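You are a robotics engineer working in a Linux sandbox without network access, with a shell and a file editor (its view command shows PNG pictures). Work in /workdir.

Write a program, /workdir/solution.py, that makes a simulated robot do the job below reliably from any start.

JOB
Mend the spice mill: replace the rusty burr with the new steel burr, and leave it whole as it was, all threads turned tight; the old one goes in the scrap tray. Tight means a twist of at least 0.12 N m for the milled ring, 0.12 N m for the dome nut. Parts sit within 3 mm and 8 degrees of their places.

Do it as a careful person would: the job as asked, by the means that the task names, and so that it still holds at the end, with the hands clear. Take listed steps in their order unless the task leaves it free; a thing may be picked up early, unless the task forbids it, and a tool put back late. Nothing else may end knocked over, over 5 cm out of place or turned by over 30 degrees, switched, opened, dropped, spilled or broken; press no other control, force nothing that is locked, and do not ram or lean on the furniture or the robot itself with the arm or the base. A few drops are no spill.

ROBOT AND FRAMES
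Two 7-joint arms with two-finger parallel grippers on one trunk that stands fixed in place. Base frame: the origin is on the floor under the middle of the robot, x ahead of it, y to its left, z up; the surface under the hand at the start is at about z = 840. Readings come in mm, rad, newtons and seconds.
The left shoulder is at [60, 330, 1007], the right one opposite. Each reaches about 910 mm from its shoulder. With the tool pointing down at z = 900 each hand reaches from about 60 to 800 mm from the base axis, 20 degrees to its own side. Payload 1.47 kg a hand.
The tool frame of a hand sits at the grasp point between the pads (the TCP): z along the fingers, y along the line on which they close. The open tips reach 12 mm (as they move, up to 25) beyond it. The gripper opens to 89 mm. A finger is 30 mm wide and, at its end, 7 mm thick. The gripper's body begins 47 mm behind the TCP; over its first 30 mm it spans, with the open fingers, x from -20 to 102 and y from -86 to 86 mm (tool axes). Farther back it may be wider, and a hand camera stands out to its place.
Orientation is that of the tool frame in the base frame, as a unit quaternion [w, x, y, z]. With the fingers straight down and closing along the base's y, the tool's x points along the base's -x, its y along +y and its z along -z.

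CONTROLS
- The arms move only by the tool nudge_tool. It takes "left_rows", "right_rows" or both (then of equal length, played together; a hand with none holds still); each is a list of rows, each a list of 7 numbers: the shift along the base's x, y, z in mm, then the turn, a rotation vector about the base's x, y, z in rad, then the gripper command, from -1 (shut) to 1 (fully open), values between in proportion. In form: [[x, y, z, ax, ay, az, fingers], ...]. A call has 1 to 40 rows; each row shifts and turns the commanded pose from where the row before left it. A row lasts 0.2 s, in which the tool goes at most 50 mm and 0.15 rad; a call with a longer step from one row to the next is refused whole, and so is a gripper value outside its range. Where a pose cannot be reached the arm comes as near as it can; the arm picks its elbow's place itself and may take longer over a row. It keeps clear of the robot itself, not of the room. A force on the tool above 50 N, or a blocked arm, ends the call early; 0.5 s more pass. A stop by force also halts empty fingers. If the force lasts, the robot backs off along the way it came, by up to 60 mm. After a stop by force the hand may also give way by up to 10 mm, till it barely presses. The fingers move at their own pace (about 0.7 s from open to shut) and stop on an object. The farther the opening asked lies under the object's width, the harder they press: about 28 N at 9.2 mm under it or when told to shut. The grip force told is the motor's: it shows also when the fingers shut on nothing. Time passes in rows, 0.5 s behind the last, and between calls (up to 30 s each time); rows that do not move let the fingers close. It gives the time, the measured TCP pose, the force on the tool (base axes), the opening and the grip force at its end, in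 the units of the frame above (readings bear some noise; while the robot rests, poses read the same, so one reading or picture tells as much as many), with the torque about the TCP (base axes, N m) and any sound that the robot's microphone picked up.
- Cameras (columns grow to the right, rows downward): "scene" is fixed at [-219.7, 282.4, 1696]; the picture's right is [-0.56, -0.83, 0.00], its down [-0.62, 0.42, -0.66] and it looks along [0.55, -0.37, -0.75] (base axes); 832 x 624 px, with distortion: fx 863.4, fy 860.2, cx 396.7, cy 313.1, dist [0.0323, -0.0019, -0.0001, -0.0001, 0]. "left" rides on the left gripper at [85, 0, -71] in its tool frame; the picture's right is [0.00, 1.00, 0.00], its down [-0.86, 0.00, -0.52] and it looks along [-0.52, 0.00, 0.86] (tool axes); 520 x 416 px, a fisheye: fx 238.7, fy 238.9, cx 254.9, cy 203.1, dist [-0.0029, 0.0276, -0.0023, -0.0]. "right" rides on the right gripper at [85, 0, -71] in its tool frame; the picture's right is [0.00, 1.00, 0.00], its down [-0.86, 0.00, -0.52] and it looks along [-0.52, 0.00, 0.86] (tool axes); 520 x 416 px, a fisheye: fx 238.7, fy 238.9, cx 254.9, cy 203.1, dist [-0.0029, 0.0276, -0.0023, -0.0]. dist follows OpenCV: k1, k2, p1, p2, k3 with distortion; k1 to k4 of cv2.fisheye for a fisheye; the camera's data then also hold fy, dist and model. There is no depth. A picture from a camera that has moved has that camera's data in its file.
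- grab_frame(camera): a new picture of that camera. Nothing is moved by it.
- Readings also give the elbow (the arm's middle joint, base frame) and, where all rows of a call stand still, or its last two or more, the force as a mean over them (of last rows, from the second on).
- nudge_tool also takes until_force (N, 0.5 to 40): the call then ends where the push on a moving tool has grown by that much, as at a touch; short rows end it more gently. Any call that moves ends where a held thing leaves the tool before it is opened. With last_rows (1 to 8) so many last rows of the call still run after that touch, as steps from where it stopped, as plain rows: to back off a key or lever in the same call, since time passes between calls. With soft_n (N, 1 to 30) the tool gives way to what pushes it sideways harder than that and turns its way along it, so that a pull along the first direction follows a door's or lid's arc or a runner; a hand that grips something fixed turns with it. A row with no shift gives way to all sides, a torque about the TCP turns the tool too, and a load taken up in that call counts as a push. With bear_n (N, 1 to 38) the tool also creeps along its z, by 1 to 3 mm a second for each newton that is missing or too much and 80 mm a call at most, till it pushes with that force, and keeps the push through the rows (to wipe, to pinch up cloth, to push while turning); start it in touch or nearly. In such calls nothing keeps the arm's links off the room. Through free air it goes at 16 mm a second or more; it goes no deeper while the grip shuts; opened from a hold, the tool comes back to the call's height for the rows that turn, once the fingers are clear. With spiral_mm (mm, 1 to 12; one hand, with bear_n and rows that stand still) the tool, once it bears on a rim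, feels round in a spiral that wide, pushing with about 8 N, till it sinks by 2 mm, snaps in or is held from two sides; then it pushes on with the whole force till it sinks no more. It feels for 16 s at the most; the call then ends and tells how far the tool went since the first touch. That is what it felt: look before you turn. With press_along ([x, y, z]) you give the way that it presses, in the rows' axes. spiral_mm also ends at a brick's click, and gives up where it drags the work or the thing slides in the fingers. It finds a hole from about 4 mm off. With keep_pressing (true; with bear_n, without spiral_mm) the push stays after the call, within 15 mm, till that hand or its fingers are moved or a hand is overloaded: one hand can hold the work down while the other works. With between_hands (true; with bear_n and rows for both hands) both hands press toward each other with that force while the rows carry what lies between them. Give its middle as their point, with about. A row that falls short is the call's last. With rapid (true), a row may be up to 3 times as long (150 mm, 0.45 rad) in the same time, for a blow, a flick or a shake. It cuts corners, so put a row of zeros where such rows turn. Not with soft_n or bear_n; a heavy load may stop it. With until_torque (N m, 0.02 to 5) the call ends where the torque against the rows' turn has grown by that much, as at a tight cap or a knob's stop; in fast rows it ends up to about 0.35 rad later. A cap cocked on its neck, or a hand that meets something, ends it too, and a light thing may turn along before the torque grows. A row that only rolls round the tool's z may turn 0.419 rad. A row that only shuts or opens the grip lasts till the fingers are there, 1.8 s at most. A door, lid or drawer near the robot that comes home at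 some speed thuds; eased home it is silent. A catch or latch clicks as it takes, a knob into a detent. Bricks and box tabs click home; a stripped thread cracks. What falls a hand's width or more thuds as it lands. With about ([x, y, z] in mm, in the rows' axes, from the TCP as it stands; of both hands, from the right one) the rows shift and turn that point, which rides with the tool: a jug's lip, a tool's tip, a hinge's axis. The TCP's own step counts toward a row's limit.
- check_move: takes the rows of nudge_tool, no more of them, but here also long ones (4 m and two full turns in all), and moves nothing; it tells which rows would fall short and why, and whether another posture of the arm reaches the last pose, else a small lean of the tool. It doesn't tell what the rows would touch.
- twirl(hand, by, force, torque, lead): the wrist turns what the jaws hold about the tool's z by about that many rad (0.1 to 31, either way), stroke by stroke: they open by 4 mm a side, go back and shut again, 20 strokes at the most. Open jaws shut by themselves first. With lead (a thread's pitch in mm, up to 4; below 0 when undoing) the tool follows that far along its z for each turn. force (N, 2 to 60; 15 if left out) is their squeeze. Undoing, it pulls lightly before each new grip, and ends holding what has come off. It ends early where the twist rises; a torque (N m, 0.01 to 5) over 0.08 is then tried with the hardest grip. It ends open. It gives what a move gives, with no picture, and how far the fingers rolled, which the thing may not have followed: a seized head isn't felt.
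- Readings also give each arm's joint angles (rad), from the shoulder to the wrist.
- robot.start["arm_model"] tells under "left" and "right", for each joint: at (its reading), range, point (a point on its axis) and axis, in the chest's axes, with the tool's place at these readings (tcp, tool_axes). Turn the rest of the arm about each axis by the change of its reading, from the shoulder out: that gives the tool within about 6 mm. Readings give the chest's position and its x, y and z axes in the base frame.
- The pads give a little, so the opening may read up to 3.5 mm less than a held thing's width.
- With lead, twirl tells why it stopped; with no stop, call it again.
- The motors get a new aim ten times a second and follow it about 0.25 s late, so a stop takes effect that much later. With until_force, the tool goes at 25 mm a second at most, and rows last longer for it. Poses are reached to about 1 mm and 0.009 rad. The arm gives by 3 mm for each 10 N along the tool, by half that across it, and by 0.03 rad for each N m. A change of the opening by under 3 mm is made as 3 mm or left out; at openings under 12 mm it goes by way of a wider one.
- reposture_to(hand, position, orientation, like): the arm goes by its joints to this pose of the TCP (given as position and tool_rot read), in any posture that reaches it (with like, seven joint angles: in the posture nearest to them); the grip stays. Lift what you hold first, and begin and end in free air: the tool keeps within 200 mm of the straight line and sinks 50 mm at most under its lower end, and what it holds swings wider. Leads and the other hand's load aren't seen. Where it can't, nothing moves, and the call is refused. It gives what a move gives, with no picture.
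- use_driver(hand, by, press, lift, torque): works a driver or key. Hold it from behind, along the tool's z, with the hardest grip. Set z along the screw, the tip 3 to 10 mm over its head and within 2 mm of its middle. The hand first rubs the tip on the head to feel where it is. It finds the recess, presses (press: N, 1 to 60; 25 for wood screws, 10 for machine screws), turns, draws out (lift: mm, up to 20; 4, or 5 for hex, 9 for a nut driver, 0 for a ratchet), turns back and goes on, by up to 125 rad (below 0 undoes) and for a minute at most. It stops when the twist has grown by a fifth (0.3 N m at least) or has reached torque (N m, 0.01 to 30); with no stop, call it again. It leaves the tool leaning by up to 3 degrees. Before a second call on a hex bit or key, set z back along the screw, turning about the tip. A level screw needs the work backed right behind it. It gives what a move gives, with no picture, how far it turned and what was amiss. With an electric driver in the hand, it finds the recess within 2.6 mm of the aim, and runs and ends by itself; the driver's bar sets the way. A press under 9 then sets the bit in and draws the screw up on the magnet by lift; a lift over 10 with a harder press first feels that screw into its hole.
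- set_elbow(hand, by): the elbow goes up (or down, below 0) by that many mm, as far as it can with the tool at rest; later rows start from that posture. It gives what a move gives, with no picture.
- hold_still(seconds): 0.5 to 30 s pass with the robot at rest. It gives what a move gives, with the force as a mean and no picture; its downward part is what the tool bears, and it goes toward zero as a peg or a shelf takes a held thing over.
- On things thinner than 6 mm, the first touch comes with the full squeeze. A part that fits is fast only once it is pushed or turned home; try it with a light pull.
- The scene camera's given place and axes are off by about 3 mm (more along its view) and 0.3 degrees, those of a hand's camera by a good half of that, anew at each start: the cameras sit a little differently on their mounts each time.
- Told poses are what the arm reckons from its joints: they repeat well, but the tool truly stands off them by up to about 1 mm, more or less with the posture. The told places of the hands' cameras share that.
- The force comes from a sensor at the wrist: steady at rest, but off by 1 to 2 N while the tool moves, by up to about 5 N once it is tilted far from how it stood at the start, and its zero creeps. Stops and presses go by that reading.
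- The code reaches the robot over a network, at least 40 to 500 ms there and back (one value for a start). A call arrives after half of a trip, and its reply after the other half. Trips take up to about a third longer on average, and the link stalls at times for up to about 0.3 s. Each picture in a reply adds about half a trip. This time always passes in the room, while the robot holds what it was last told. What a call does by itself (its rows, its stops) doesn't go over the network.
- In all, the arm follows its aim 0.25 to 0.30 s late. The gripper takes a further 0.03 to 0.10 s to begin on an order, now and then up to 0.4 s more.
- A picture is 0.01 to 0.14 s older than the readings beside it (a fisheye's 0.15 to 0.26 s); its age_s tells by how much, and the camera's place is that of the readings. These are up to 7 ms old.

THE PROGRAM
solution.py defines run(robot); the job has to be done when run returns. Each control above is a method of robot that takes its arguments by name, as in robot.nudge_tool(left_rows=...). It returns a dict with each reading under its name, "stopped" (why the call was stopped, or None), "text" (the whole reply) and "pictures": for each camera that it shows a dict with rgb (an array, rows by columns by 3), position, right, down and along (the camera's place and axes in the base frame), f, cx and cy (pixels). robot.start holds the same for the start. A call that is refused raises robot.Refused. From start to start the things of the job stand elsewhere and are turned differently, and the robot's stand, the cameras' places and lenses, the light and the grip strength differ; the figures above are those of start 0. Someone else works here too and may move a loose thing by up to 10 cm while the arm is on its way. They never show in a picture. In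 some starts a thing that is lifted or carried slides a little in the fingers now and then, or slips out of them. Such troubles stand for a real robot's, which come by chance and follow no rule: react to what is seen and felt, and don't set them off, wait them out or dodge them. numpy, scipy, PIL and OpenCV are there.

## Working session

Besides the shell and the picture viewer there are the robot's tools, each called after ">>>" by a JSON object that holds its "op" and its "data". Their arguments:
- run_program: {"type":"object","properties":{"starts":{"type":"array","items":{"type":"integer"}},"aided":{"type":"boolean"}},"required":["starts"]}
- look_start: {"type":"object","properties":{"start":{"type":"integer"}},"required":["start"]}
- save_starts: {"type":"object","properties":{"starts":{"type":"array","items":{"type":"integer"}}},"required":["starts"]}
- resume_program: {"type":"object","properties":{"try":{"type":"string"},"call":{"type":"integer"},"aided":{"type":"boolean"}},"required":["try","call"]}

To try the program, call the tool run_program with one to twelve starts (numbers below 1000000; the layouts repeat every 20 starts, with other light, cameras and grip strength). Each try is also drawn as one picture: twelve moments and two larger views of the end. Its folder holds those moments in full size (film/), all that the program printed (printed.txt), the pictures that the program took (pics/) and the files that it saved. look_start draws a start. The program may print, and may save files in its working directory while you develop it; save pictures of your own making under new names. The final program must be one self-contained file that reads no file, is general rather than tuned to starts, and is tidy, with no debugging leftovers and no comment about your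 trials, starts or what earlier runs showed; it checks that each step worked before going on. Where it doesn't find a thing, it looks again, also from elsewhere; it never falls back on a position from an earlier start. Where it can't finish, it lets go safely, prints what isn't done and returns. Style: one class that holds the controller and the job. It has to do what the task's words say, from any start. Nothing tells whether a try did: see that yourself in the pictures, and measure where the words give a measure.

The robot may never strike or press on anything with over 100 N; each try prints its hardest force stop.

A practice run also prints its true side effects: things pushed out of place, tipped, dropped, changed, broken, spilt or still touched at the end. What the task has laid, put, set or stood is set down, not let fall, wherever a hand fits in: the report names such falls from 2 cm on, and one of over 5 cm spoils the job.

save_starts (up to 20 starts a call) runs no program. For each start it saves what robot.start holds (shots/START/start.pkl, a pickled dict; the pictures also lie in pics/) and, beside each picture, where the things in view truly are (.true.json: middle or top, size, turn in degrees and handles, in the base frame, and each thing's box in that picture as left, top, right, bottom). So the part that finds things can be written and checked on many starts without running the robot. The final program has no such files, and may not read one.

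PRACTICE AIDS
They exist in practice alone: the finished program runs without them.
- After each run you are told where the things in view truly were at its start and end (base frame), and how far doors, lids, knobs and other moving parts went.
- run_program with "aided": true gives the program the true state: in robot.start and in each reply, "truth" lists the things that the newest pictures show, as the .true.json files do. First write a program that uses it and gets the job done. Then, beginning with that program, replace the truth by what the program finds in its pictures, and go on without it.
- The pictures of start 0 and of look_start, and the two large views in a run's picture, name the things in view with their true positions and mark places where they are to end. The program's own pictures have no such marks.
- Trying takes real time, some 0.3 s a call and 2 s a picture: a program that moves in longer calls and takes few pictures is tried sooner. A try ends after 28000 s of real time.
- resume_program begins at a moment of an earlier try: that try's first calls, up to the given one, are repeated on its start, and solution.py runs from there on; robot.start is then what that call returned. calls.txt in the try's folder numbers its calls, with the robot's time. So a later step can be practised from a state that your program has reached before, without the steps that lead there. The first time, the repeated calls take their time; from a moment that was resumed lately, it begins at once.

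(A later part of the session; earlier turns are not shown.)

```bash
cd /workdir; python3 -c "
import json,cv2,numpy as np,pickle
for i in [19]:
    T={}
    for c in ['scene','left','right']:
        for t in json.load(open(f'shots/{i}/pics/000_{c}.true.json'))['things']:
            T[t['name']]=t
    for n,t in sorted(T.items()):
        print(t)
for i in range(20):
    s=pickle.load(open(f'shots/{i}/start.pkl','rb'))
    print(i,s['left_position'],s['right_position'],s['chest position'],s['pictures']['scene']['position'],s['pictures']['scene']['along'],s['pictures']['scene']['f'],s['pictures']['left']['f'],s['pictures']['scene']['rgb'].shape,s['pictures']['left']['rgb'].shape, s['left_width'])
for k in range(5):
    ims=[cv2.imread(f'shots/{i}/pics/000_scene.png') for i in range(4*k,4*k+4)]
    cv2.imwrite(f'work/m{k}.png',np.vstack([np.hstack(ims[:2]),np.hstack(ims[2:])]))
"
```

```text
{'name': 'bean jug', 'centre': [755.0, -572.0, 896.0], 'size': [109.0, 80.0, 111.0], 'yaw': -70.0, 'tilt': 0, 'foot_top_z': [840.0, 951.0], 'box': [171, 264, 221, 320]}
{'name': 'blue rag', 'centre': [567.0, -558.0, 841.0], 'corners': [[461.0, -472.0, 841.0], [483.0, -668.0, 841.0], [680.0, -647.0, 841.0], [658.0, -451.0, 841.0]], 'top_z': 843.0, 'own_corners': [[680.0, -647.0, 841.0], [658.0, -451.0, 841.0], [461.0, -472.0, 841.0], [483.0, -668.0, 841.0]], 'lies_open': 1.0, 'box': [134, 154, 250, 253]}
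{'name': 'brass spacer', 'centre': [370.0, -180.0, 950.0], 'size': [16.0, 16.0, 22.0], 'yaw': -90.0, 'tilt': 0, 'foot_top_z': [939.0, 960.0], 'box': [436, 121, 448, 127]}
{'name': 'dome nut', 'centre': [370.0, -180.0, 1007.0], 'size': [22.0, 22.0, 19.0], 'yaw': -90.0, 'tilt': 0, 'foot_top_z': [998.0, 1017.0], 'box': [459, 129, 482, 153]}
{'name': 'mill crank', 'centre': [370.0, -212.0, 1002.0], 'size': [83.0, 22.0, 33.0], 'yaw': -90.0, 'tilt': 0, 'foot_top_z': [986.0, 1019.0], 'box': [420, 122, 468, 152]}
{'name': 'mill hopper', 'centre': [370.0, -180.0, 943.0], 'size': [88.0, 88.0, 66.0], 'yaw': -90.0, 'tilt': 0, 'foot_top_z': [910.0, 976.0], 'box': [398, 86, 477, 166]}
{'name': 'milled ring', 'centre': [370.0, -180.0, 981.0], 'size': [32.0, 32.0, 10.0], 'yaw': -90.0, 'tilt': 0, 'foot_top_z': [976.0, 986.0], 'box': [446, 120, 471, 151]}
{'name': 'new steel burr', 'centre': [316.0, -61.0, 854.0], 'size': [34.0, 34.0, 29.0], 'yaw': -125.0, 'tilt': 0, 'foot_top_z': [840.0, 869.0], 'box': [451, 85, 471, 105]}
{'name': 'nut bowl', 'centre': [630.0, -30.0, 859.0], 'size': [150.0, 146.0, 38.0], 'yaw': 90.0, 'tilt': 0, 'foot_top_z': [840.0, 878.0], 'box': [403, 211, 456, 263]}
{'name': 'rusty burr', 'centre': [370.0, -180.0, 924.0], 'size': [34.0, 34.0, 29.0], 'yaw': -90.0, 'tilt': 0, 'foot_top_z': [910.0, 939.0], 'box': [430, 114, 442, 126]}
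{'name': 'scrap', 'top': [420.0, -10.0, 844.0], 'size': [94.0, 74.0], 'yaw': -90.0}
{'name': 'scrap tray', 'centre': [420.0, -10.0, 851.0], 'size': [100.0, 80.0, 22.0], 'yaw': -90.0, 'tilt': 0, 'foot_top_z': [840.0, 862.0], 'box': [438, 125, 487, 172]}
{'name': 'spice mill base', 'centre': [370.0, -180.0, 923.0], 'size': [130.0, 130.0, 167.0], 'yaw': -90.0, 'tilt': 0, 'foot_top_z': [840.0, 1007.0], 'box': [359, 67, 469, 164]}
{'name': 'spice mill leaflet', 'centre': [313.0, -470.0, 840.0], 'size': [370.0, 264.0, 1.0], 'yaw': -89.0, 'tilt': 0, 'foot_top_z': [840.0, 841.0], 'box': [86, -9, 387, 155]}
{'name': 'walnut', 'centre': [630.0, 4.0, 857.0], 'size': [32.0, 36.0, 30.0], 'yaw': 86.0, 'tilt': 44, 'foot_top_z': [834.0, 879.0], 'box': [430, 225, 443, 240]}
0 [358.5, 157.8, 1205.6] [366.8, -138.1, 1153.6] [0.1, -0.2, 1007.0] [-219.7  282.4 1696. ] [ 0.5501 -0.3719 -0.7477] 863.4 238.7 (624, 832, 3) (416, 520, 3) 88.7
1 [389.6, 39.5, 1195.6] [285.9, -267.7, 1211.7] [-0.1, 0.0, 1007.1] [ 891.  -216.5 1688.3] [-0.691  -0.0199 -0.7226] 859.5 238.7 (624, 832, 3) (416, 520, 3) 88.8
2 [381.2, 91.5, 1225.9] [341.6, -191.2, 1243.5] [0.0, -0.0, 1007.0] [ 919.9   31.9 1536.1] [-0.7604 -0.2446 -0.6017] 863.4 238.7 (624, 832, 3) (416, 520, 3) 88.8
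3 [335.6, 202.2, 1173.9] [382.6, -84.1, 1224.0] [-0.1, 0.0, 1007.0] [ 665.3  387.2 1679.9] [-0.3318 -0.4649 -0.8208] 785.7 238.7 (624, 832, 3) (416, 520, 3) 88.8
4 [376.5, 107.3, 1149.9] [333.0, -206.6, 1164.8] [0.0, -0.0, 1007.0] [1083.   329.6 1769.9] [-0.6515 -0.3869 -0.6526] 863.4 238.7 (624, 832, 3) (416, 520, 3) 88.8
5 [353.9, 167.8, 1194.8] [337.6, -197.9, 1157.2] [-0.1, 0.1, 1007.1] [1000.   -13.5 1476.9] [-0.8223 -0.1344 -0.5529] 781.7 238.7 (624, 832, 3) (416, 520, 3) 88.8
6 [358.1, 158.5, 1245.0] [362.6, -147.4, 1202.0] [-0.2, -0.0, 1007.0] [ 636.5  716.5 1823.4] [-0.3209 -0.6109 -0.7237] 863.4 238.7 (624, 832, 3) (416, 520, 3) 88.8
7 [352.7, 170.6, 1185.5] [361.3, -151.2, 1218.5] [-0.1, 0.1, 1007.0] [ 951.1  -95.1 1532.5] [-0.7981 -0.0174 -0.6023] 815.5 238.7 (624, 832, 3) (416, 520, 3) 88.8
8 [339.2, 195.6, 1199.2] [369.8, -129.6, 1141.5] [0.1, -0.2, 1006.8] [ 635.2  541.1 1626.6] [-0.3141 -0.5596 -0.767 ] 863.4 238.7 (624, 832, 3) (416, 520, 3) 88.9
9 [309.5, 84.0, 1247.3] [331.5, -209.7, 1221.9] [-0.1, -0.1, 1007.0] [ 787.4  -73.5 1756.4] [-0.5152 -0.1124 -0.8497] 861.8 238.7 (624, 832, 3) (416, 520, 3) 88.8
10 [372.0, 121.7, 1232.6] [353.5, -168.8, 1227.1] [-0.1, 0.1, 1007.1] [1120.4  266.9 1825.5] [-0.6283 -0.3433 -0.6981] 863.4 238.7 (624, 832, 3) (416, 520, 3) 88.8
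11 [383.2, 83.4, 1166.8] [353.0, -169.4, 1149.2] [-0.2, -0.1, 1006.8] [ 943.   114.3 2005. ] [-0.494  -0.2514 -0.8323] 863.4 238.7 (624, 832, 3) (416, 520, 3) 88.9
12 [380.4, 92.5, 1221.8] [320.7, -225.3, 1231.1] [-0.0, -0.0, 1007.0] [ 943.6 -243.8 2045.1] [-0.5536  0.0711 -0.8297] 863.4 238.7 (624, 832, 3) (416, 520, 3) 88.8
13 [353.3, 168.9, 1231.3] [366.9, -136.3, 1222.5] [-0.0, -0.1, 1007.0] [ 872.4  -43.4 1681.4] [-0.6656 -0.0471 -0.7448] 837.4 238.7 (624, 832, 3) (416, 520, 3) 88.7
14 [386.4, 64.5, 1185.8] [301.9, -249.5, 1180.6] [0.0, 0.0, 1007.0] [ 667.   114.3 1786.8] [-0.3459 -0.3388 -0.875 ] 863.4 238.7 (624, 832, 3) (416, 520, 3) 88.8
15 [376.6, 107.3, 1146.1] [341.4, -192.3, 1164.2] [0.0, 0.0, 1006.9] [ 961.2   68.9 1560.7] [-0.7238 -0.2831 -0.6292] 861.7 238.7 (624, 832, 3) (416, 520, 3) 88.9
16 [377.5, 103.7, 1231.4] [316.2, -232.0, 1227.3] [0.0, 0.1, 1007.0] [ 965.  -347.8 1546.2] [-0.7593  0.2169 -0.6136] 806.3 238.7 (624, 832, 3) (416, 520, 3) 88.8
17 [383.1, 82.0, 1196.6] [328.5, -213.2, 1215.2] [0.2, -0.1, 1006.9] [ 837.3  -44.2 1659.5] [-0.6392 -0.151  -0.7541] 863.4 238.7 (624, 832, 3) (416, 520, 3) 89.0
18 [326.4, 217.3, 1206.9] [368.7, -130.3, 1228.6] [0.1, -0.1, 1007.2] [ 918.   -28.9 1711.2] [-0.6393 -0.0194 -0.7687] 856.5 238.7 (624, 832, 3) (416, 520, 3) 88.7
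19 [318.8, 27.0, 1174.3] [413.6, -443.1, 1149.6] [-0.1, -0.1, 1007.1] [ 723.4   46.3 1728.4] [-0.4419 -0.3029 -0.8444] 863.4 238.7 (624, 832, 3) (416, 520, 3) 88.8
```

View /workdir/work/m0.png

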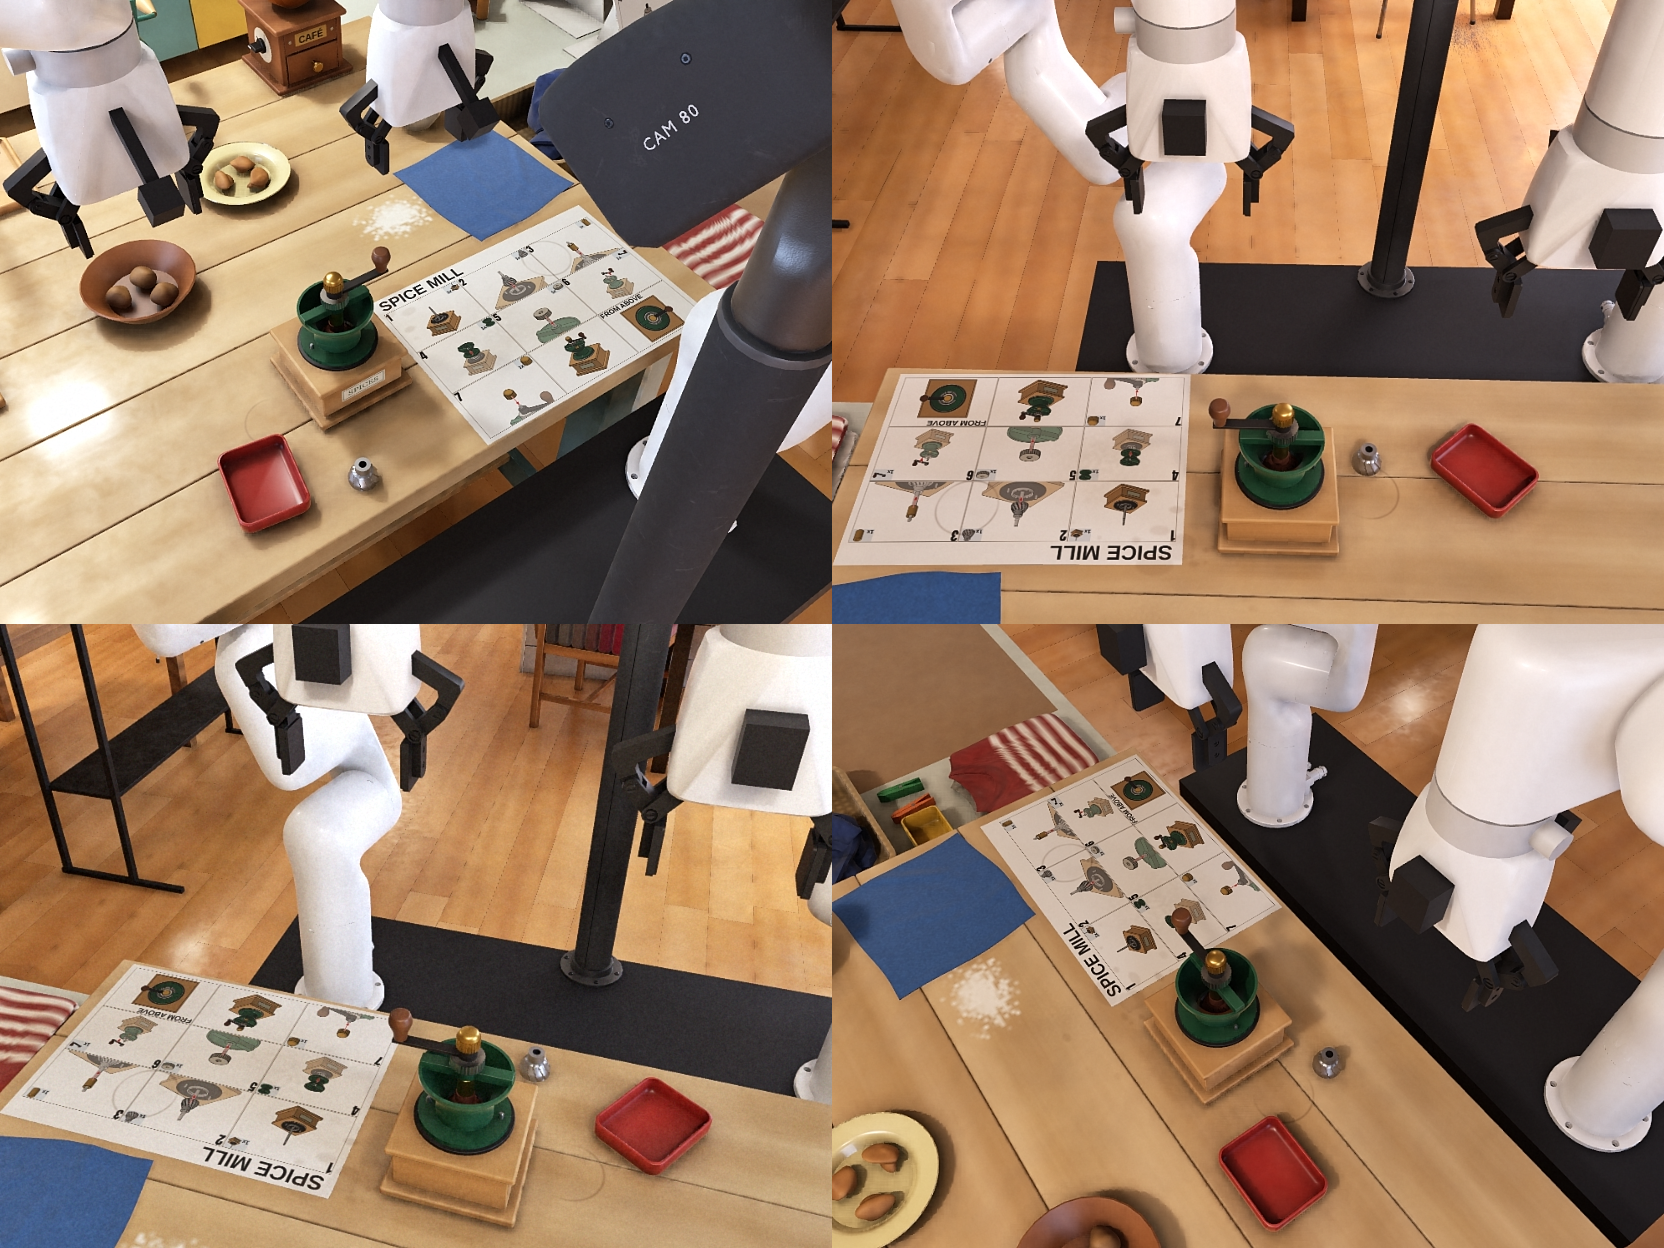

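```bash
cd /workdir; cat > work/cam.py <<'E'
import numpy as np, cv2, pickle, json
def project(p, P):
    P=np.asarray(P,float); d=P-np.asarray(p['position'])
    x=d@np.asarray(p['right']); y=d@np.asarray(p['down']); z=d@np.asarray(p['along'])
    k=p['dist']
    if p['model']=='fisheye':
        r=np.hypot(x,y); th=np.arctan2(r,z); t2=th*th
        td=th*(1+t2*(k[0]+t2*(k[1]+t2*(k[2]+t2*k[3]))))
        s=td/np.maximum(r,1e-9); u=x*s; v=y*s
    else:
        a=x/z;b=y/z;r2=a*a+b*b; s=1+r2*(k[0]+r2*(k[1]+r2*k[4]))
        u=a*s+2*k[2]*a*b+k[3]*(r2+2*a*a); v=b*s+k[2]*(r2+2*b*b)+2*k[3]*a*b
    return np.stack([p['cx']+p['f']*u,p['cy']+p['fy']*v],-1)
def ortho(p,x0,x1,y0,y1,z,s=2):
    # picture up = +x, left = +y
    xs=np.arange(x1,x0,-1/s); ys=np.arange(y1,y0,-1/s)
    X,Y=np.meshgrid(xs,ys,indexing='ij')
    uv=project(p,np.stack([X,Y,np.full_like(X,z)],-1)).astype(np.float32)
    return cv2.remap(p['rgb'],uv[...,0],uv[...,1],cv2.INTER_CUBIC)
def load(f):
    p=json.load(open(f.replace('.png','.json')))
    p['rgb']=cv2.imread(f)[...,::-1].copy()
    return p
def save(f,im): cv2.imwrite(f,np.ascontiguousarray(im[...,::-1]) if im.ndim==3 else im)
E
cd work; python3 -c "
from cam import *
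s=pickle.load(open('../shots/5/start.pkl','rb'))
save('o.png',ortho(s['pictures']['scene'],170,460,-570,-170,840.5,3.5))
ims=[]
for i in [0,2,3,5,7,15]:
    s=pickle.load(open(f'../shots/{i}/start.pkl','rb'));p=s['pictures']['scene']
    t=[t for t in json.load(open(f'../shots/{i}/pics/000_scene.true.json'))['things'] if t['name']=='mill hopper'][0]
    u,v=project(p,np.array(t['centre'])+[0,0,5]).astype(int)
    ims.append(cv2.resize(p['rgb'][v-90:v+90,u-90:u+90],None,fx=3,fy=3,interpolation=cv2.INTER_CUBIC))
save('o2.png',np.vstack([np.hstack(ims[:3]),np.hstack(ims[3:])]))
"
```

```text
(no output)
```

View /workdir/work/o.png

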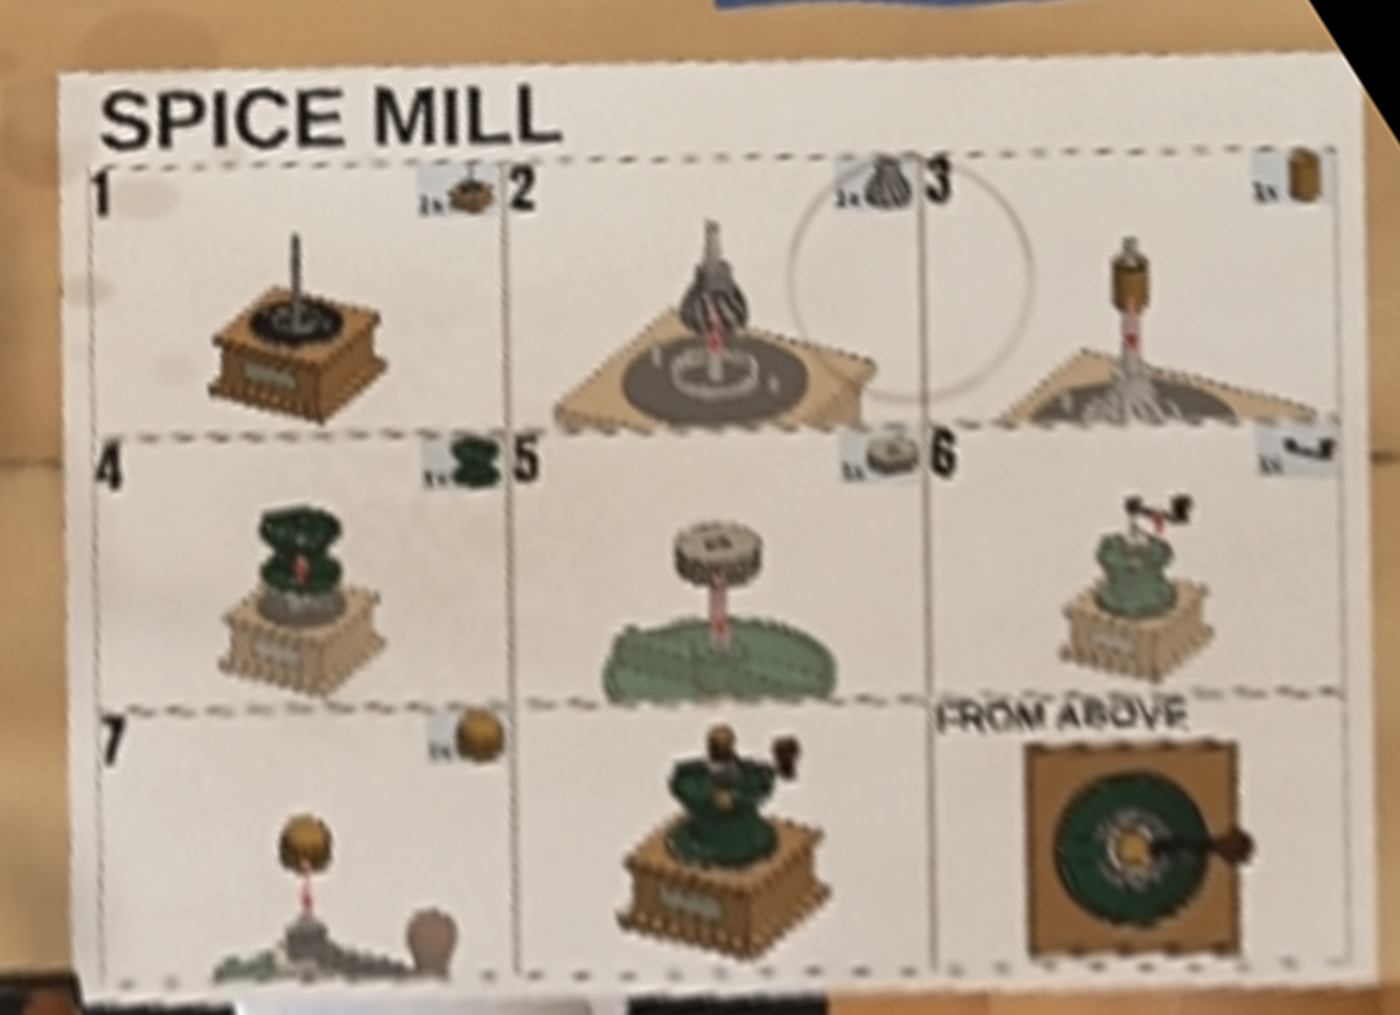

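View /workdir/work/o2.png

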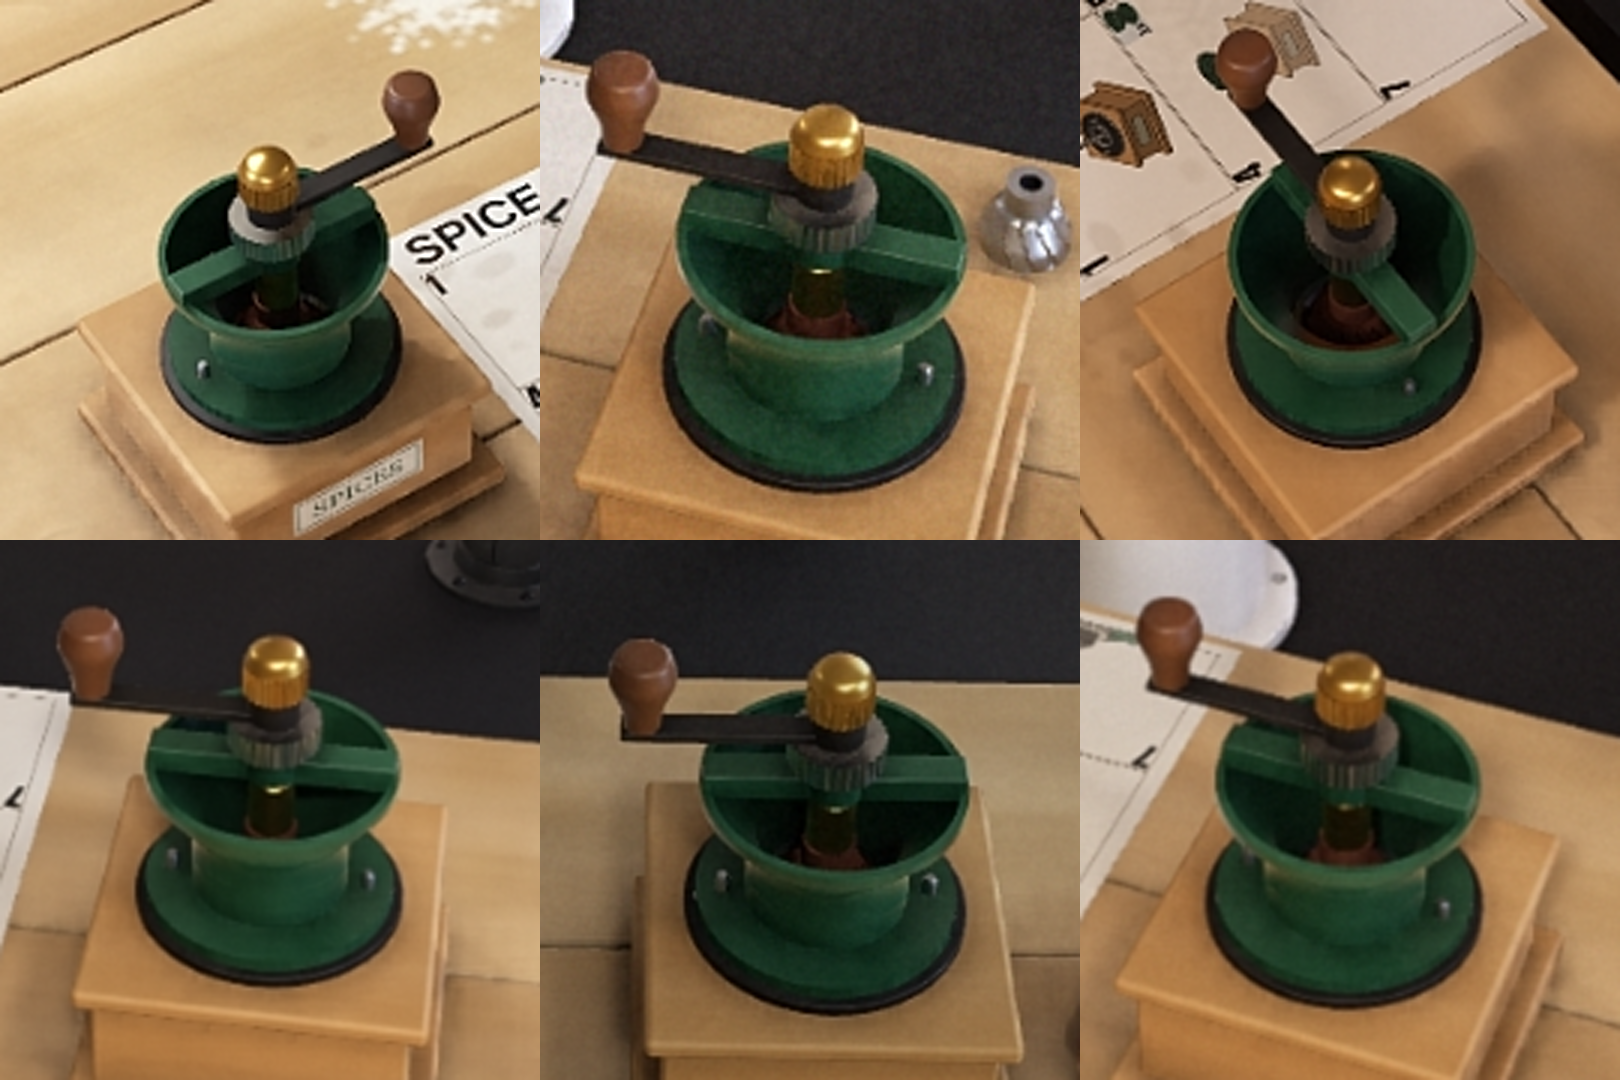

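```bash
cd /workdir/work; python3 -c "
from cam import *
ims=[]
for i in range(20):
    s=pickle.load(open(f'../shots/{i}/start.pkl','rb'))
    im=ortho(s['pictures']['right'],100,800,-600,450,840,0.38)
    im2=ortho(s['pictures']['left'],100,800,-600,450,840,0.38)
    k=int((450-(s['left_position'][1]+s['right_position'][1])/2)*0.38)
    im[:,:k]=im2[:,:k]
    cv2.putText(im,str(i),(5,20),0,0.7,(255,255,0),2)
    ims.append(im)
save('o.png',np.vstack([np.hstack(ims[4*k:4*k+4]) for k in range(5)]))
"
```

```text
(no output)
```

View /workdir/work/o.png

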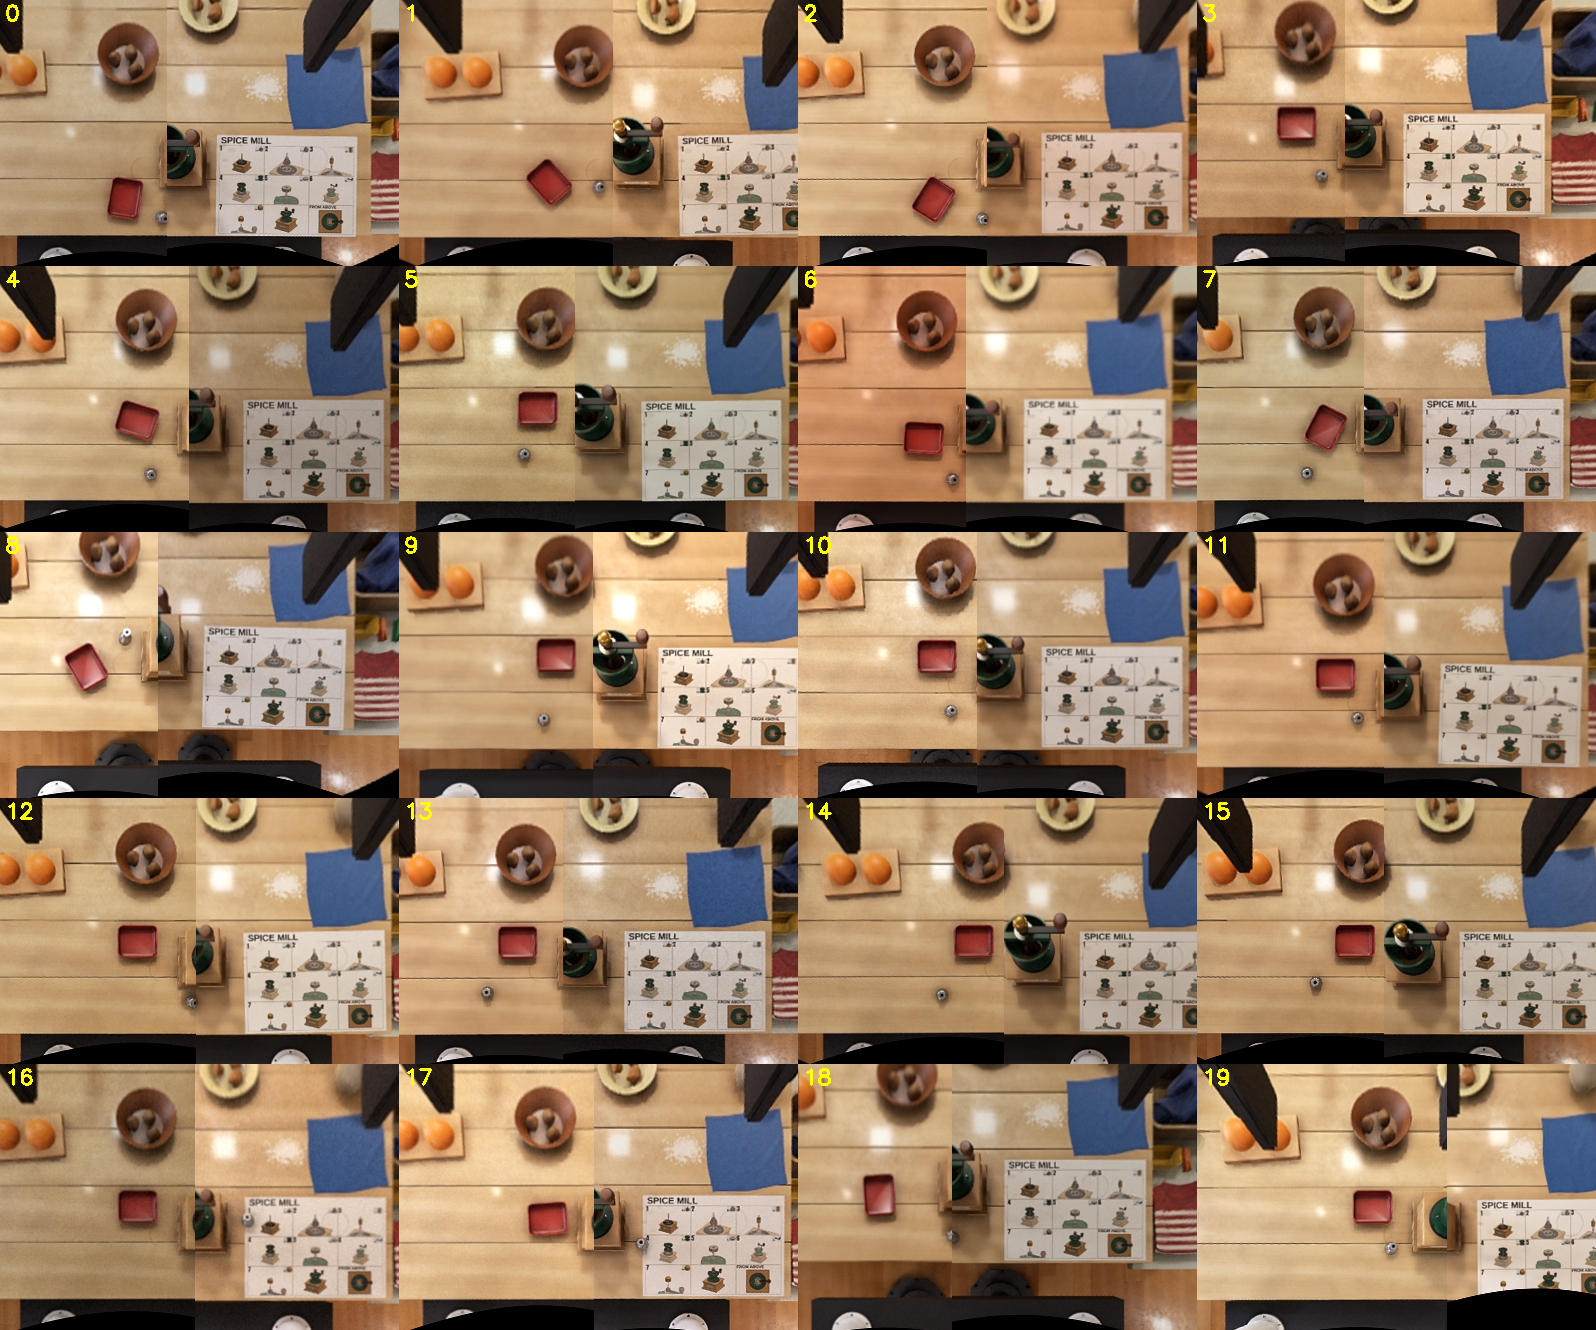

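```bash
cd /workdir; cat > work/base.py <<'E'
import numpy as np, cv2, math
from scipy.spatial.transform import Rotation as Rot

def down(yaw, lean=0.0):
    """Tool pointing down, turned by yaw (deg) about the vertical; lean (deg) about tool y."""
    return Rot.from_euler('z', yaw, degrees=True) * Rot.from_quat([0, 1, 0, 0]) * Rot.from_euler('y', lean, degrees=True)

class Dev:
    def __init__(s, robot):
        s.r = robot; s.last = dict(robot.start); s.T = {}
        s.cmd = {}; s.g = {}
        s.note(robot.start)
        for h in ('left', 'right'):
            s.sync(h); s.g[h] = 1.0 if s.last[h+'_width'] > 80 else -1.0
    def note(s, rep, tag=None):
        s.last.update(rep)
        for t in rep.get('truth', []) or []:
            s.T[t['name']] = t
        if tag: print('##', tag, '|', s.brief(rep))
        return rep
    def brief(s, rep):
        keep = [l for l in rep['text'].split('\n') if not any(k in l for k in ('elbow', 'chest', 'joint'))]
        return ' ; '.join(keep)
    def pos(s, h): return np.array(s.last[h + '_position'], float)
    def rot(s, h):
        w, x, y, z = s.last[h + '_tool_rot']; return Rot.from_quat([x, y, z, w])
    def sync(s, h): s.cmd[h] = (s.pos(h), s.rot(h))
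    def go(s, h, p=None, R=None, g=None, step=40, turn=0.14, tag=None, hold=0, **kw):
        p0, R0 = s.cmd[h]
        p = p0 if p is None else np.array(p, float); R = R0 if R is None else R
        if g is not None: s.g[h] = g
        rv = (R * R0.inv()).as_rotvec(); d = p - p0
        n = max(1, int(math.ceil(max(np.linalg.norm(d) / step, np.linalg.norm(rv) / turn))))
        rows = [list(d / n) + list(rv / n) + [s.g[h]]] * n + [[0] * 6 + [s.g[h]]] * hold
        rows = [[float(v) for v in r] for r in rows]
        while rows:
            rep = s.r.nudge_tool(**{h + '_rows': rows[:40]}, **kw); rows = rows[40:]
            s.note(rep, tag)
            if rep['stopped']: break
        s.cmd[h] = (p, R)
        if rep['stopped'] or kw: s.sync(h)
        return rep
    def pic(s, c): return s.note(s.r.grab_frame(camera=c))['pictures'][c]
E
cat work/base.py > solution.py; cat >> solution.py <<'E'

def run(robot):
    d = Dev(robot)
    print(robot.start.keys())
    m = np.array(d.T['dome nut']['centre']); b = np.array(d.T['new steel burr']['centre'])
    r = d.go('right', [330, -380, 1200], tag='away')
    print(r.keys(), r['pictures'].keys()); print(r['text']); print(r.get('truth'))
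    for yaw in (0, -90, 90):
        d.go('left', [m[0], m[1], 1080], down(yaw), tag='over', hold=2)
        print(d.last['left_joint angles'])
        d.pic('left')
        d.go('left', [m[0], m[1], 1040], down(yaw), tag='over', hold=2)
        d.pic('left')
    d.go('left', [m[0], m[1], 1080], down(0), tag='over')
    d.go('left', [b[0], b[1], 1080], down(0), tag='over')
    d.go('left', [b[0]+85, b[1]+0, 1080], down(0), tag='over', hold=2)
    d.pic('left')
    d.go('left', [b[0], b[1], 1080], down(90), tag='over')
    d.go('left', [b[0], b[1]+85, 880], down(90), tag='over', hold=2)
    d.pic('left')
E
```

```text
(no output)
```

>>> {"op": "run_program", "data": {"starts": [13], "aided": true}}

```text
start 13: the program ran to its end; ended at 32 s after 20 calls; force stops 0; side effects: none; picture: runs/002_start13/film.png
truly, at the start (base frame, mm): new steel burr middle [291.0, 219.0, 854.0], turned -46.0 degrees; brass spacer middle [370.0, -30.0, 950.0], turned -90.0 degrees; mill hopper middle [370.0, -30.0, 943.0], turned -90.0 degrees; mill crank middle [370.0, -63.0, 1002.0], turned -90.0 degrees; milled ring middle [370.0, -30.0, 981.0], turned -90.0 degrees; dome nut middle [370.0, -30.0, 1007.0], turned -90.0 degrees; rusty burr middle [370.0, -30.0, 924.0], turned -90.0 degrees; scrap top [420.0, 140.0, 844.0], turned -90.0 degrees; spice mill base middle [370.0, -30.0, 923.0], turned -90.0 degrees; scrap tray middle [420.0, 140.0, 851.0], turned -90.0 degrees; spice mill leaflet middle [320.0, -325.0, 840.0], turned -90.0 degrees
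truly, at the end (base frame, mm): new steel burr middle [291.0, 219.0, 854.0], turned -46.0 degrees; brass spacer middle [370.0, -30.0, 950.0], turned -90.0 degrees; mill hopper middle [370.0, -30.0, 943.0], turned -90.0 degrees; mill crank middle [370.0, -63.0, 1002.0], turned -90.0 degrees; milled ring middle [370.0, -30.0, 981.0], turned -90.0 degrees; dome nut middle [370.0, -30.0, 1007.0], turned -90.0 degrees; rusty burr middle [370.0, -30.0, 924.0], turned -90.0 degrees; scrap top [420.0, 140.0, 844.0], turned -90.0 degrees; scrap tray middle [420.0, 140.0, 851.0], turned -90.0 degrees; orange half middle [600.0, 385.0, 871.0], turned 90.0 degrees; fruit board middle [600.0, 430.0, 847.0], turned 94.0 degrees; spice mill base middle [370.0, -30.0, 923.0], turned -90.0 degrees; orange half middle [600.0, 475.0, 871.0], turned 90.0 degrees; spice mill leaflet middle [320.0, -325.0, 840.0], turned -90.0 degrees; walnut middle [602.0, 102.0, 857.0], turned -166.0 degrees; walnut middle [630.0, 153.0, 857.0], turned 86.0 degrees
t_torque: [0.01, 0.06, 0.0] ; left_width: 88.7 ; left_grasp_force: 0.1 ; right_position: [329.7, -379.4, 1200.1] ; right_tool_rot: [0.0, 0.0, 1.0, 0.0] ; right_force: [0.1, 0.0, 0.1] ; right_mean force: [-0.01, 0.02, 0.01] ; right_torque: [-0.01, 0.02, 0.01] ; right_width: 88.7 ; right_grasp_force: 0.2
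## over | clock: 23.1 ; left_position: [370.1, -30.1, 1078.7] ; left_tool_rot: [-0.001, -0.002, 1.0, -0.002] ; left_force: [0.2, 0.1, 0.1] ; left_torque: [-0.02, 0.03, 0.01] ; left_width: 88.7 ; left_grasp_force: 0.0 ; right_position: [329.6, -379.4, 1200.1] ; right_tool_rot: [0.0, 0.0, 1.0, 0.0] ; right_force: [-0.1, 0.0, -0.1] ; right_torque: [-0.01, 0.01, 0.0] ; right_width: 88.7 ; right_grasp_force: 0.0
## over | clock: 25.1 ; left_position: [290.5, 219.4, 1078.6] ; left_tool_rot: [0.003, 0.001, 1.0, -0.002] ; left_force: [0.0, -0.2, -0.1] ; left_torque: [0.04, 0.02, 0.0] ; left_width: 88.7 ; left_grasp_force: 0.2 ; right_position: [329.7, -379.5, 1200.1] ; right_tool_rot: [0.0, 0.0, 1.0, 0.0] ; right_force: [-0.1, -0.1, 0.0] ; right_torque: [0.01, -0.01, 0.0] ; right_width: 88.7 ; right_grasp_force: 0.0
## over | clock: 26.7 ; left_position: [376.3, 218.9, 1078.5] ; left_tool_rot: [0.002, 0.001, 1.0, 0.0] ; left_force: [0.0, 0.1, 0.0] ; left_mean force: [0.38, -0.03, 0.17] ; left_torque: [-0.02, 0.0, 0.0] ; left_width: 88.7 ; left_grasp_force: 0.1 ; right_position: [329.7, -379.7, 1200.0] ; right_tool_rot: [0.0, 0.0, 1.0, 0.0] ; right_force: [0.0, 0.0, 0.1] ; right_mean force: [-0.04, -0.02, 0.04] ; right_torque: [-0.01, 0.0, 0.0] ; right_width: 88.7 ; right_grasp_force: 0.1
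## over | clock: 29.9 ; left_position: [290.5, 219.3, 1078.7] ; left_tool_rot: [-0.002, 0.708, -0.707, -0.001] ; left_force: [0.2, 0.2, 0.0] ; left_torque: [-0.02, 0.04, 0.0] ; left_width: 88.7 ; left_grasp_force: 0.0 ; right_position: [329.6, -379.6, 1200.1] ; right_tool_rot: [0.0, 0.0, 1.0, 0.0] ; right_force: [-0.1, 0.0, 0.0] ; right_torque: [0.0, 0.0, 0.01] ; right_width: 88.7 ; right_grasp_force: 0.0
## over | clock: 32.2 ; left_position: [290.9, 304.2, 878.7] ; left_tool_rot: [0.002, -0.707, 0.707, 0.001] ; left_force: [0.0, -0.3, 0.3] ; left_mean force: [0.23, 0.13, -0.47] ; left_torque: [0.04, 0.0, 0.0] ; left_width: 88.7 ; left_grasp_force: 0.0 ; right_position: [329.7, -379.6, 1200.0] ; right_tool_rot: [0.0, 0.0, 1.0, 0.0] ; right_force: [0.0, -0.1, 0.0] ; right_mean force: [-0.02, -0.02, 0.01] ; right_torque: [0.0, 0.01, 0.01] ; right_width: 88.7 ; right_grasp_force: 0.1
```

```bash
cd /workdir; ls -R runs/002_start13 | head -60; head -c 4500 runs/002_start13/printed.txt; cat runs/002_start13/calls.txt | cut -c1-200
```

```text
runs/002_start13:
calls.txt
film
film.png
pics
printed.txt
solution.py

runs/002_start13/film:
00_0s.png
01_6s.png
02_6s.png
03_11s.png
04_11s.png
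05_18s.png
06_18s.png
07_25s.png
08_25s.png
09_32s.png
10_32s.png
11_32s.png

runs/002_start13/pics:
000_left.json
000_left.png
000_right.json
000_right.png
000_scene.json
000_scene.png
003_left.json
003_left.png
006_left.json
006_left.png
009_left.json
009_left.png
011_left.json
011_left.png
014_left.json
014_left.png
016_left.json
016_left.png
021_left.json
021_left.png
025_left.json
025_left.png
dict_keys(['stopped', 'text', 'clock', 'left_position', 'left_tool_rot', 'left_force', 'left_torque', 'left_width', 'left_grasp_force', 'left_joint angles', 'left_elbow', 'right_position', 'right_tool_rot', 'right_force', 'right_torque', 'right_width', 'right_grasp_force', 'right_joint angles', 'right_elbow', 'chest position', 'chest axes', 'truth', 'pictures', 'arm_model'])
## away | clock: 2.0 ; left_position: [353.3, 169.1, 1231.3] ; left_tool_rot: [0.0, -0.002, 1.0, 0.0] ; left_force: [-0.1, 0.2, -0.4] ; left_torque: [-0.02, -0.02, 0.0] ; left_width: 88.7 ; left_grasp_force: 0.0 ; right_position: [329.3, -379.8, 1199.7] ; right_tool_rot: [0.0, -0.001, 1.0, 0.001] ; right_force: [0.1, 0.3, 0.2] ; right_torque: [-0.03, 0.03, 0.01] ; right_width: 88.7 ; right_grasp_force: 0.0
dict_keys(['stopped', 'text', 'clock', 'left_position', 'left_tool_rot', 'left_force', 'left_torque', 'left_width', 'left_grasp_force', 'left_joint angles', 'left_elbow', 'right_position', 'right_tool_rot', 'right_force', 'right_torque', 'right_width', 'right_grasp_force', 'right_joint angles', 'right_elbow', "right joints allow a turn about the tool's z of", 'chest position', 'chest axes', 'truth', 'pictures']) dict_keys([])
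clock: 2.0
left_position: [353.3, 169.1, 1231.3]
left_tool_rot: [0.0, -0.002, 1.0, 0.0]
left_force: [-0.1, 0.2, -0.4]
left_torque: [-0.02, -0.02, 0.0]
left_width: 88.7
left_grasp_force: 0.0
left_joint angles: [1.185, -0.384, -0.459, 1.588, -0.176, 1.897, -2.442]
left_elbow: [57.1, 399.9, 1296.0]
right_position: [329.3, -379.8, 1199.7]
right_tool_rot: [0.0, -0.001, 1.0, 0.001]
right_force: [0.1, 0.3, 0.2]
right_torque: [-0.03, 0.03, 0.01]
right_width: 88.7
right_grasp_force: 0.0
right_joint angles: [0.927, -0.77, -0.534, 1.843, -0.391, 1.965, -2.777]
right_elbow: [-22.0, -483.0, 1248.9]
right joints allow a turn about the tool's z of: [6.283, -1.222]
chest position: [-0.0, 0.0, 1007.0]
chest axes: [[1.0, -0.0001, 0.0], [0.0001, 1.0, -0.0001], [0.0, 0.0001, 1.0]]
[{'name': 'new steel burr', 'centre': [291.0, 219.0, 854.0], 'size': [34.0, 34.0, 29.0], 'yaw': -46.0, 'tilt': 0, 'foot_top_z': [840.0, 869.0]}, {'name': 'brass spacer', 'centre': [370.0, -30.0, 950.0], 'size': [16.0, 16.0, 22.0], 'yaw': -90.0, 'tilt': 0, 'foot_top_z': [939.0, 960.0]}, {'name': 'mill hopper', 'centre': [370.0, -30.0, 943.0], 'size': [88.0, 88.0, 66.0], 'yaw': -90.0, 'tilt': 0, 'foot_top_z': [910.0, 976.0]}, {'name': 'mill crank', 'centre': [370.0, -63.0, 1002.0], 'size': [83.0, 22.0, 33.0], 'yaw': -90.0, 'tilt': 0, 'foot_top_z': [986.0, 1019.0]}, {'name': 'milled ring', 'centre': [370.0, -30.0, 981.0], 'size': [32.0, 32.0, 10.0], 'yaw': -90.0, 'tilt': 0, 'foot_top_z': [976.0, 986.0]}, {'name': 'dome nut', 'centre': [370.0, -30.0, 1007.0], 'size': [22.0, 22.0, 19.0], 'yaw': -90.0, 'tilt': 0, 'foot_top_z': [998.0, 1017.0]}, {'name': 'rusty burr', 'centre': [370.0, -30.0, 924.0], 'size': [34.0, 34.0, 29.0], 'yaw': -90.0, 'tilt': 0, 'foot_top_z': [910.0, 939.0]}, {'name': 'scrap', 'top': [420.0, 140.0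, 844.0], 'size': [94.0, 74.0], 'yaw': -90.0}, {'name': 'spice mill leaflet', 'centre': [320.0, -325.0, 840.0], 'size': [370.0, 264.0, 1.0], 'yaw': -90.0, 'tilt': 0, 'foot_top_z': [840.0, 841.0]}, {'name': 'scrap tray', 'centre': [420.0, 140.0, 851.0], 'size': [100.0, 80.0, 22.0], 'yaw': -90.0, 'tilt': 0, 'foot_top_z': [840.0, 862.0]}, {'name': 'spice mill base', 'centre': [370.0, -30.0, 923.0], 'size': [130.0, 130.0, 167.0], 'yaw': -90.0, 'tilt': 0, 'foot_top_z': [840.0, 1007.0]}, {'name': 'blue rag', 'centre': [567.0, -408.0, 841.0], 'corners': [[461.0, -322.0, 841.0], [483.0, -518.0, 841.0], [680.0, -497.0, 841.0], [658.0, -301.0, 841.0]], 'top_z': 843.0, 'own_corners': [[680.0, -497.0, 841.0], [658.0, -301.0, 841.0], [461.0, -322.0, 841.0], [483.0, -518.0, 841.0]], 'lies_open': 1.0}]
## over | clock: 4.5 ; left_position: [370.6, -30.4, 1080.0] ; left_tool_rot: [0.0, -0.001, 1.0, 0.0] ; left_force: [0.0, 0.4, -0.4] ; left_mean force: [0.27, -0.23, -0.26] ; left_torque: [-0.06, 0.0, 0.0] ; left_width: 88.7 ; left_grasp_force: 0.0 ; right_position: [329.6, -379.6, 1200.1] ; right_tool_rot: [0.0, 0.0, 1.0, 0.0] ; right_force: [0.1, 0.0, -0.1] ; right_mean force: [0.05, -0.01, -0.02] ; right_torque: [0.0, 0.03, 0.01] ; right_width: 88.7 ; right_grasp_force: 0.0
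[1.232, -0.01, -0.37, 1.728, -0.003, 1.422, -2.278]
## over | clock: 5.9 ; left_position: [370.0, -29.8, 1040.5] ; left_tool_rot: [0.0, -0.002, 1.0, 0.0] ; left_force: [0.0, -0.2, -0.2] ; left_mean fo1 2.0 s nudge_tool
2 4.5 s nudge_tool
3 4.6 s grab_frame
4 5.9 s nudge_tool
5 6.0 s grab_frame
6 11.2 s nudge_tool
7 11.3 s grab_frame
8 12.7 s nudge_tool
9 12.8 s grab_frame
10 18.5 s nudge_tool
11 18.6 s grab_frame
12 19.9 s nudge_tool
13 19.9 s grab_frame
14 23.1 s nudge_tool
15 25.1 s nudge_tool
16 26.7 s nudge_tool
17 26.8 s grab_frame
18 29.9 s nudge_tool
19 32.2 s nudge_tool
20 32.3 s grab_frame
```

```bash
cd /workdir/work; cat > mont.py <<'E'
import sys,glob,cv2,numpy as np
# mont.py dir cols scale [crop x0,y0,x1,y1] names...
d=sys.argv[1]; cols=int(sys.argv[2]); sc=float(sys.argv[3]); crop=None; names=sys.argv[4:]
if names and ',' in names[0]: crop=[int(v) for v in names[0].split(',')]; names=names[1:]
fs=[f for n in names for f in sorted(glob.glob(f'{d}/{n}*.png'))]
ims=[]
for f in fs:
    im=cv2.imread(f)
    if crop: im=im[crop[1]:crop[3],crop[0]:crop[2]]
    im=cv2.resize(im,None,fx=sc,fy=sc,interpolation=cv2.INTER_CUBIC if sc>1 else cv2.INTER_AREA)
    if ims and im.shape!=ims[0].shape: im=cv2.resize(im,ims[0].shape[1::-1])
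    cv2.putText(im,f.split('/')[-1][:-4],(4,16),0,0.55,(0,255,255),2); ims.append(im)
while len(ims)%cols: ims.append(ims[0]*0)
cv2.imwrite('/workdir/work/o.png',np.vstack([np.hstack(ims[i:i+cols]) for i in range(0,len(ims),cols)]))
E
python3 mont.py ../runs/002_start13/pics 3 1 003 006 009 011 014 016 021 025
```

```text
(no output)
```

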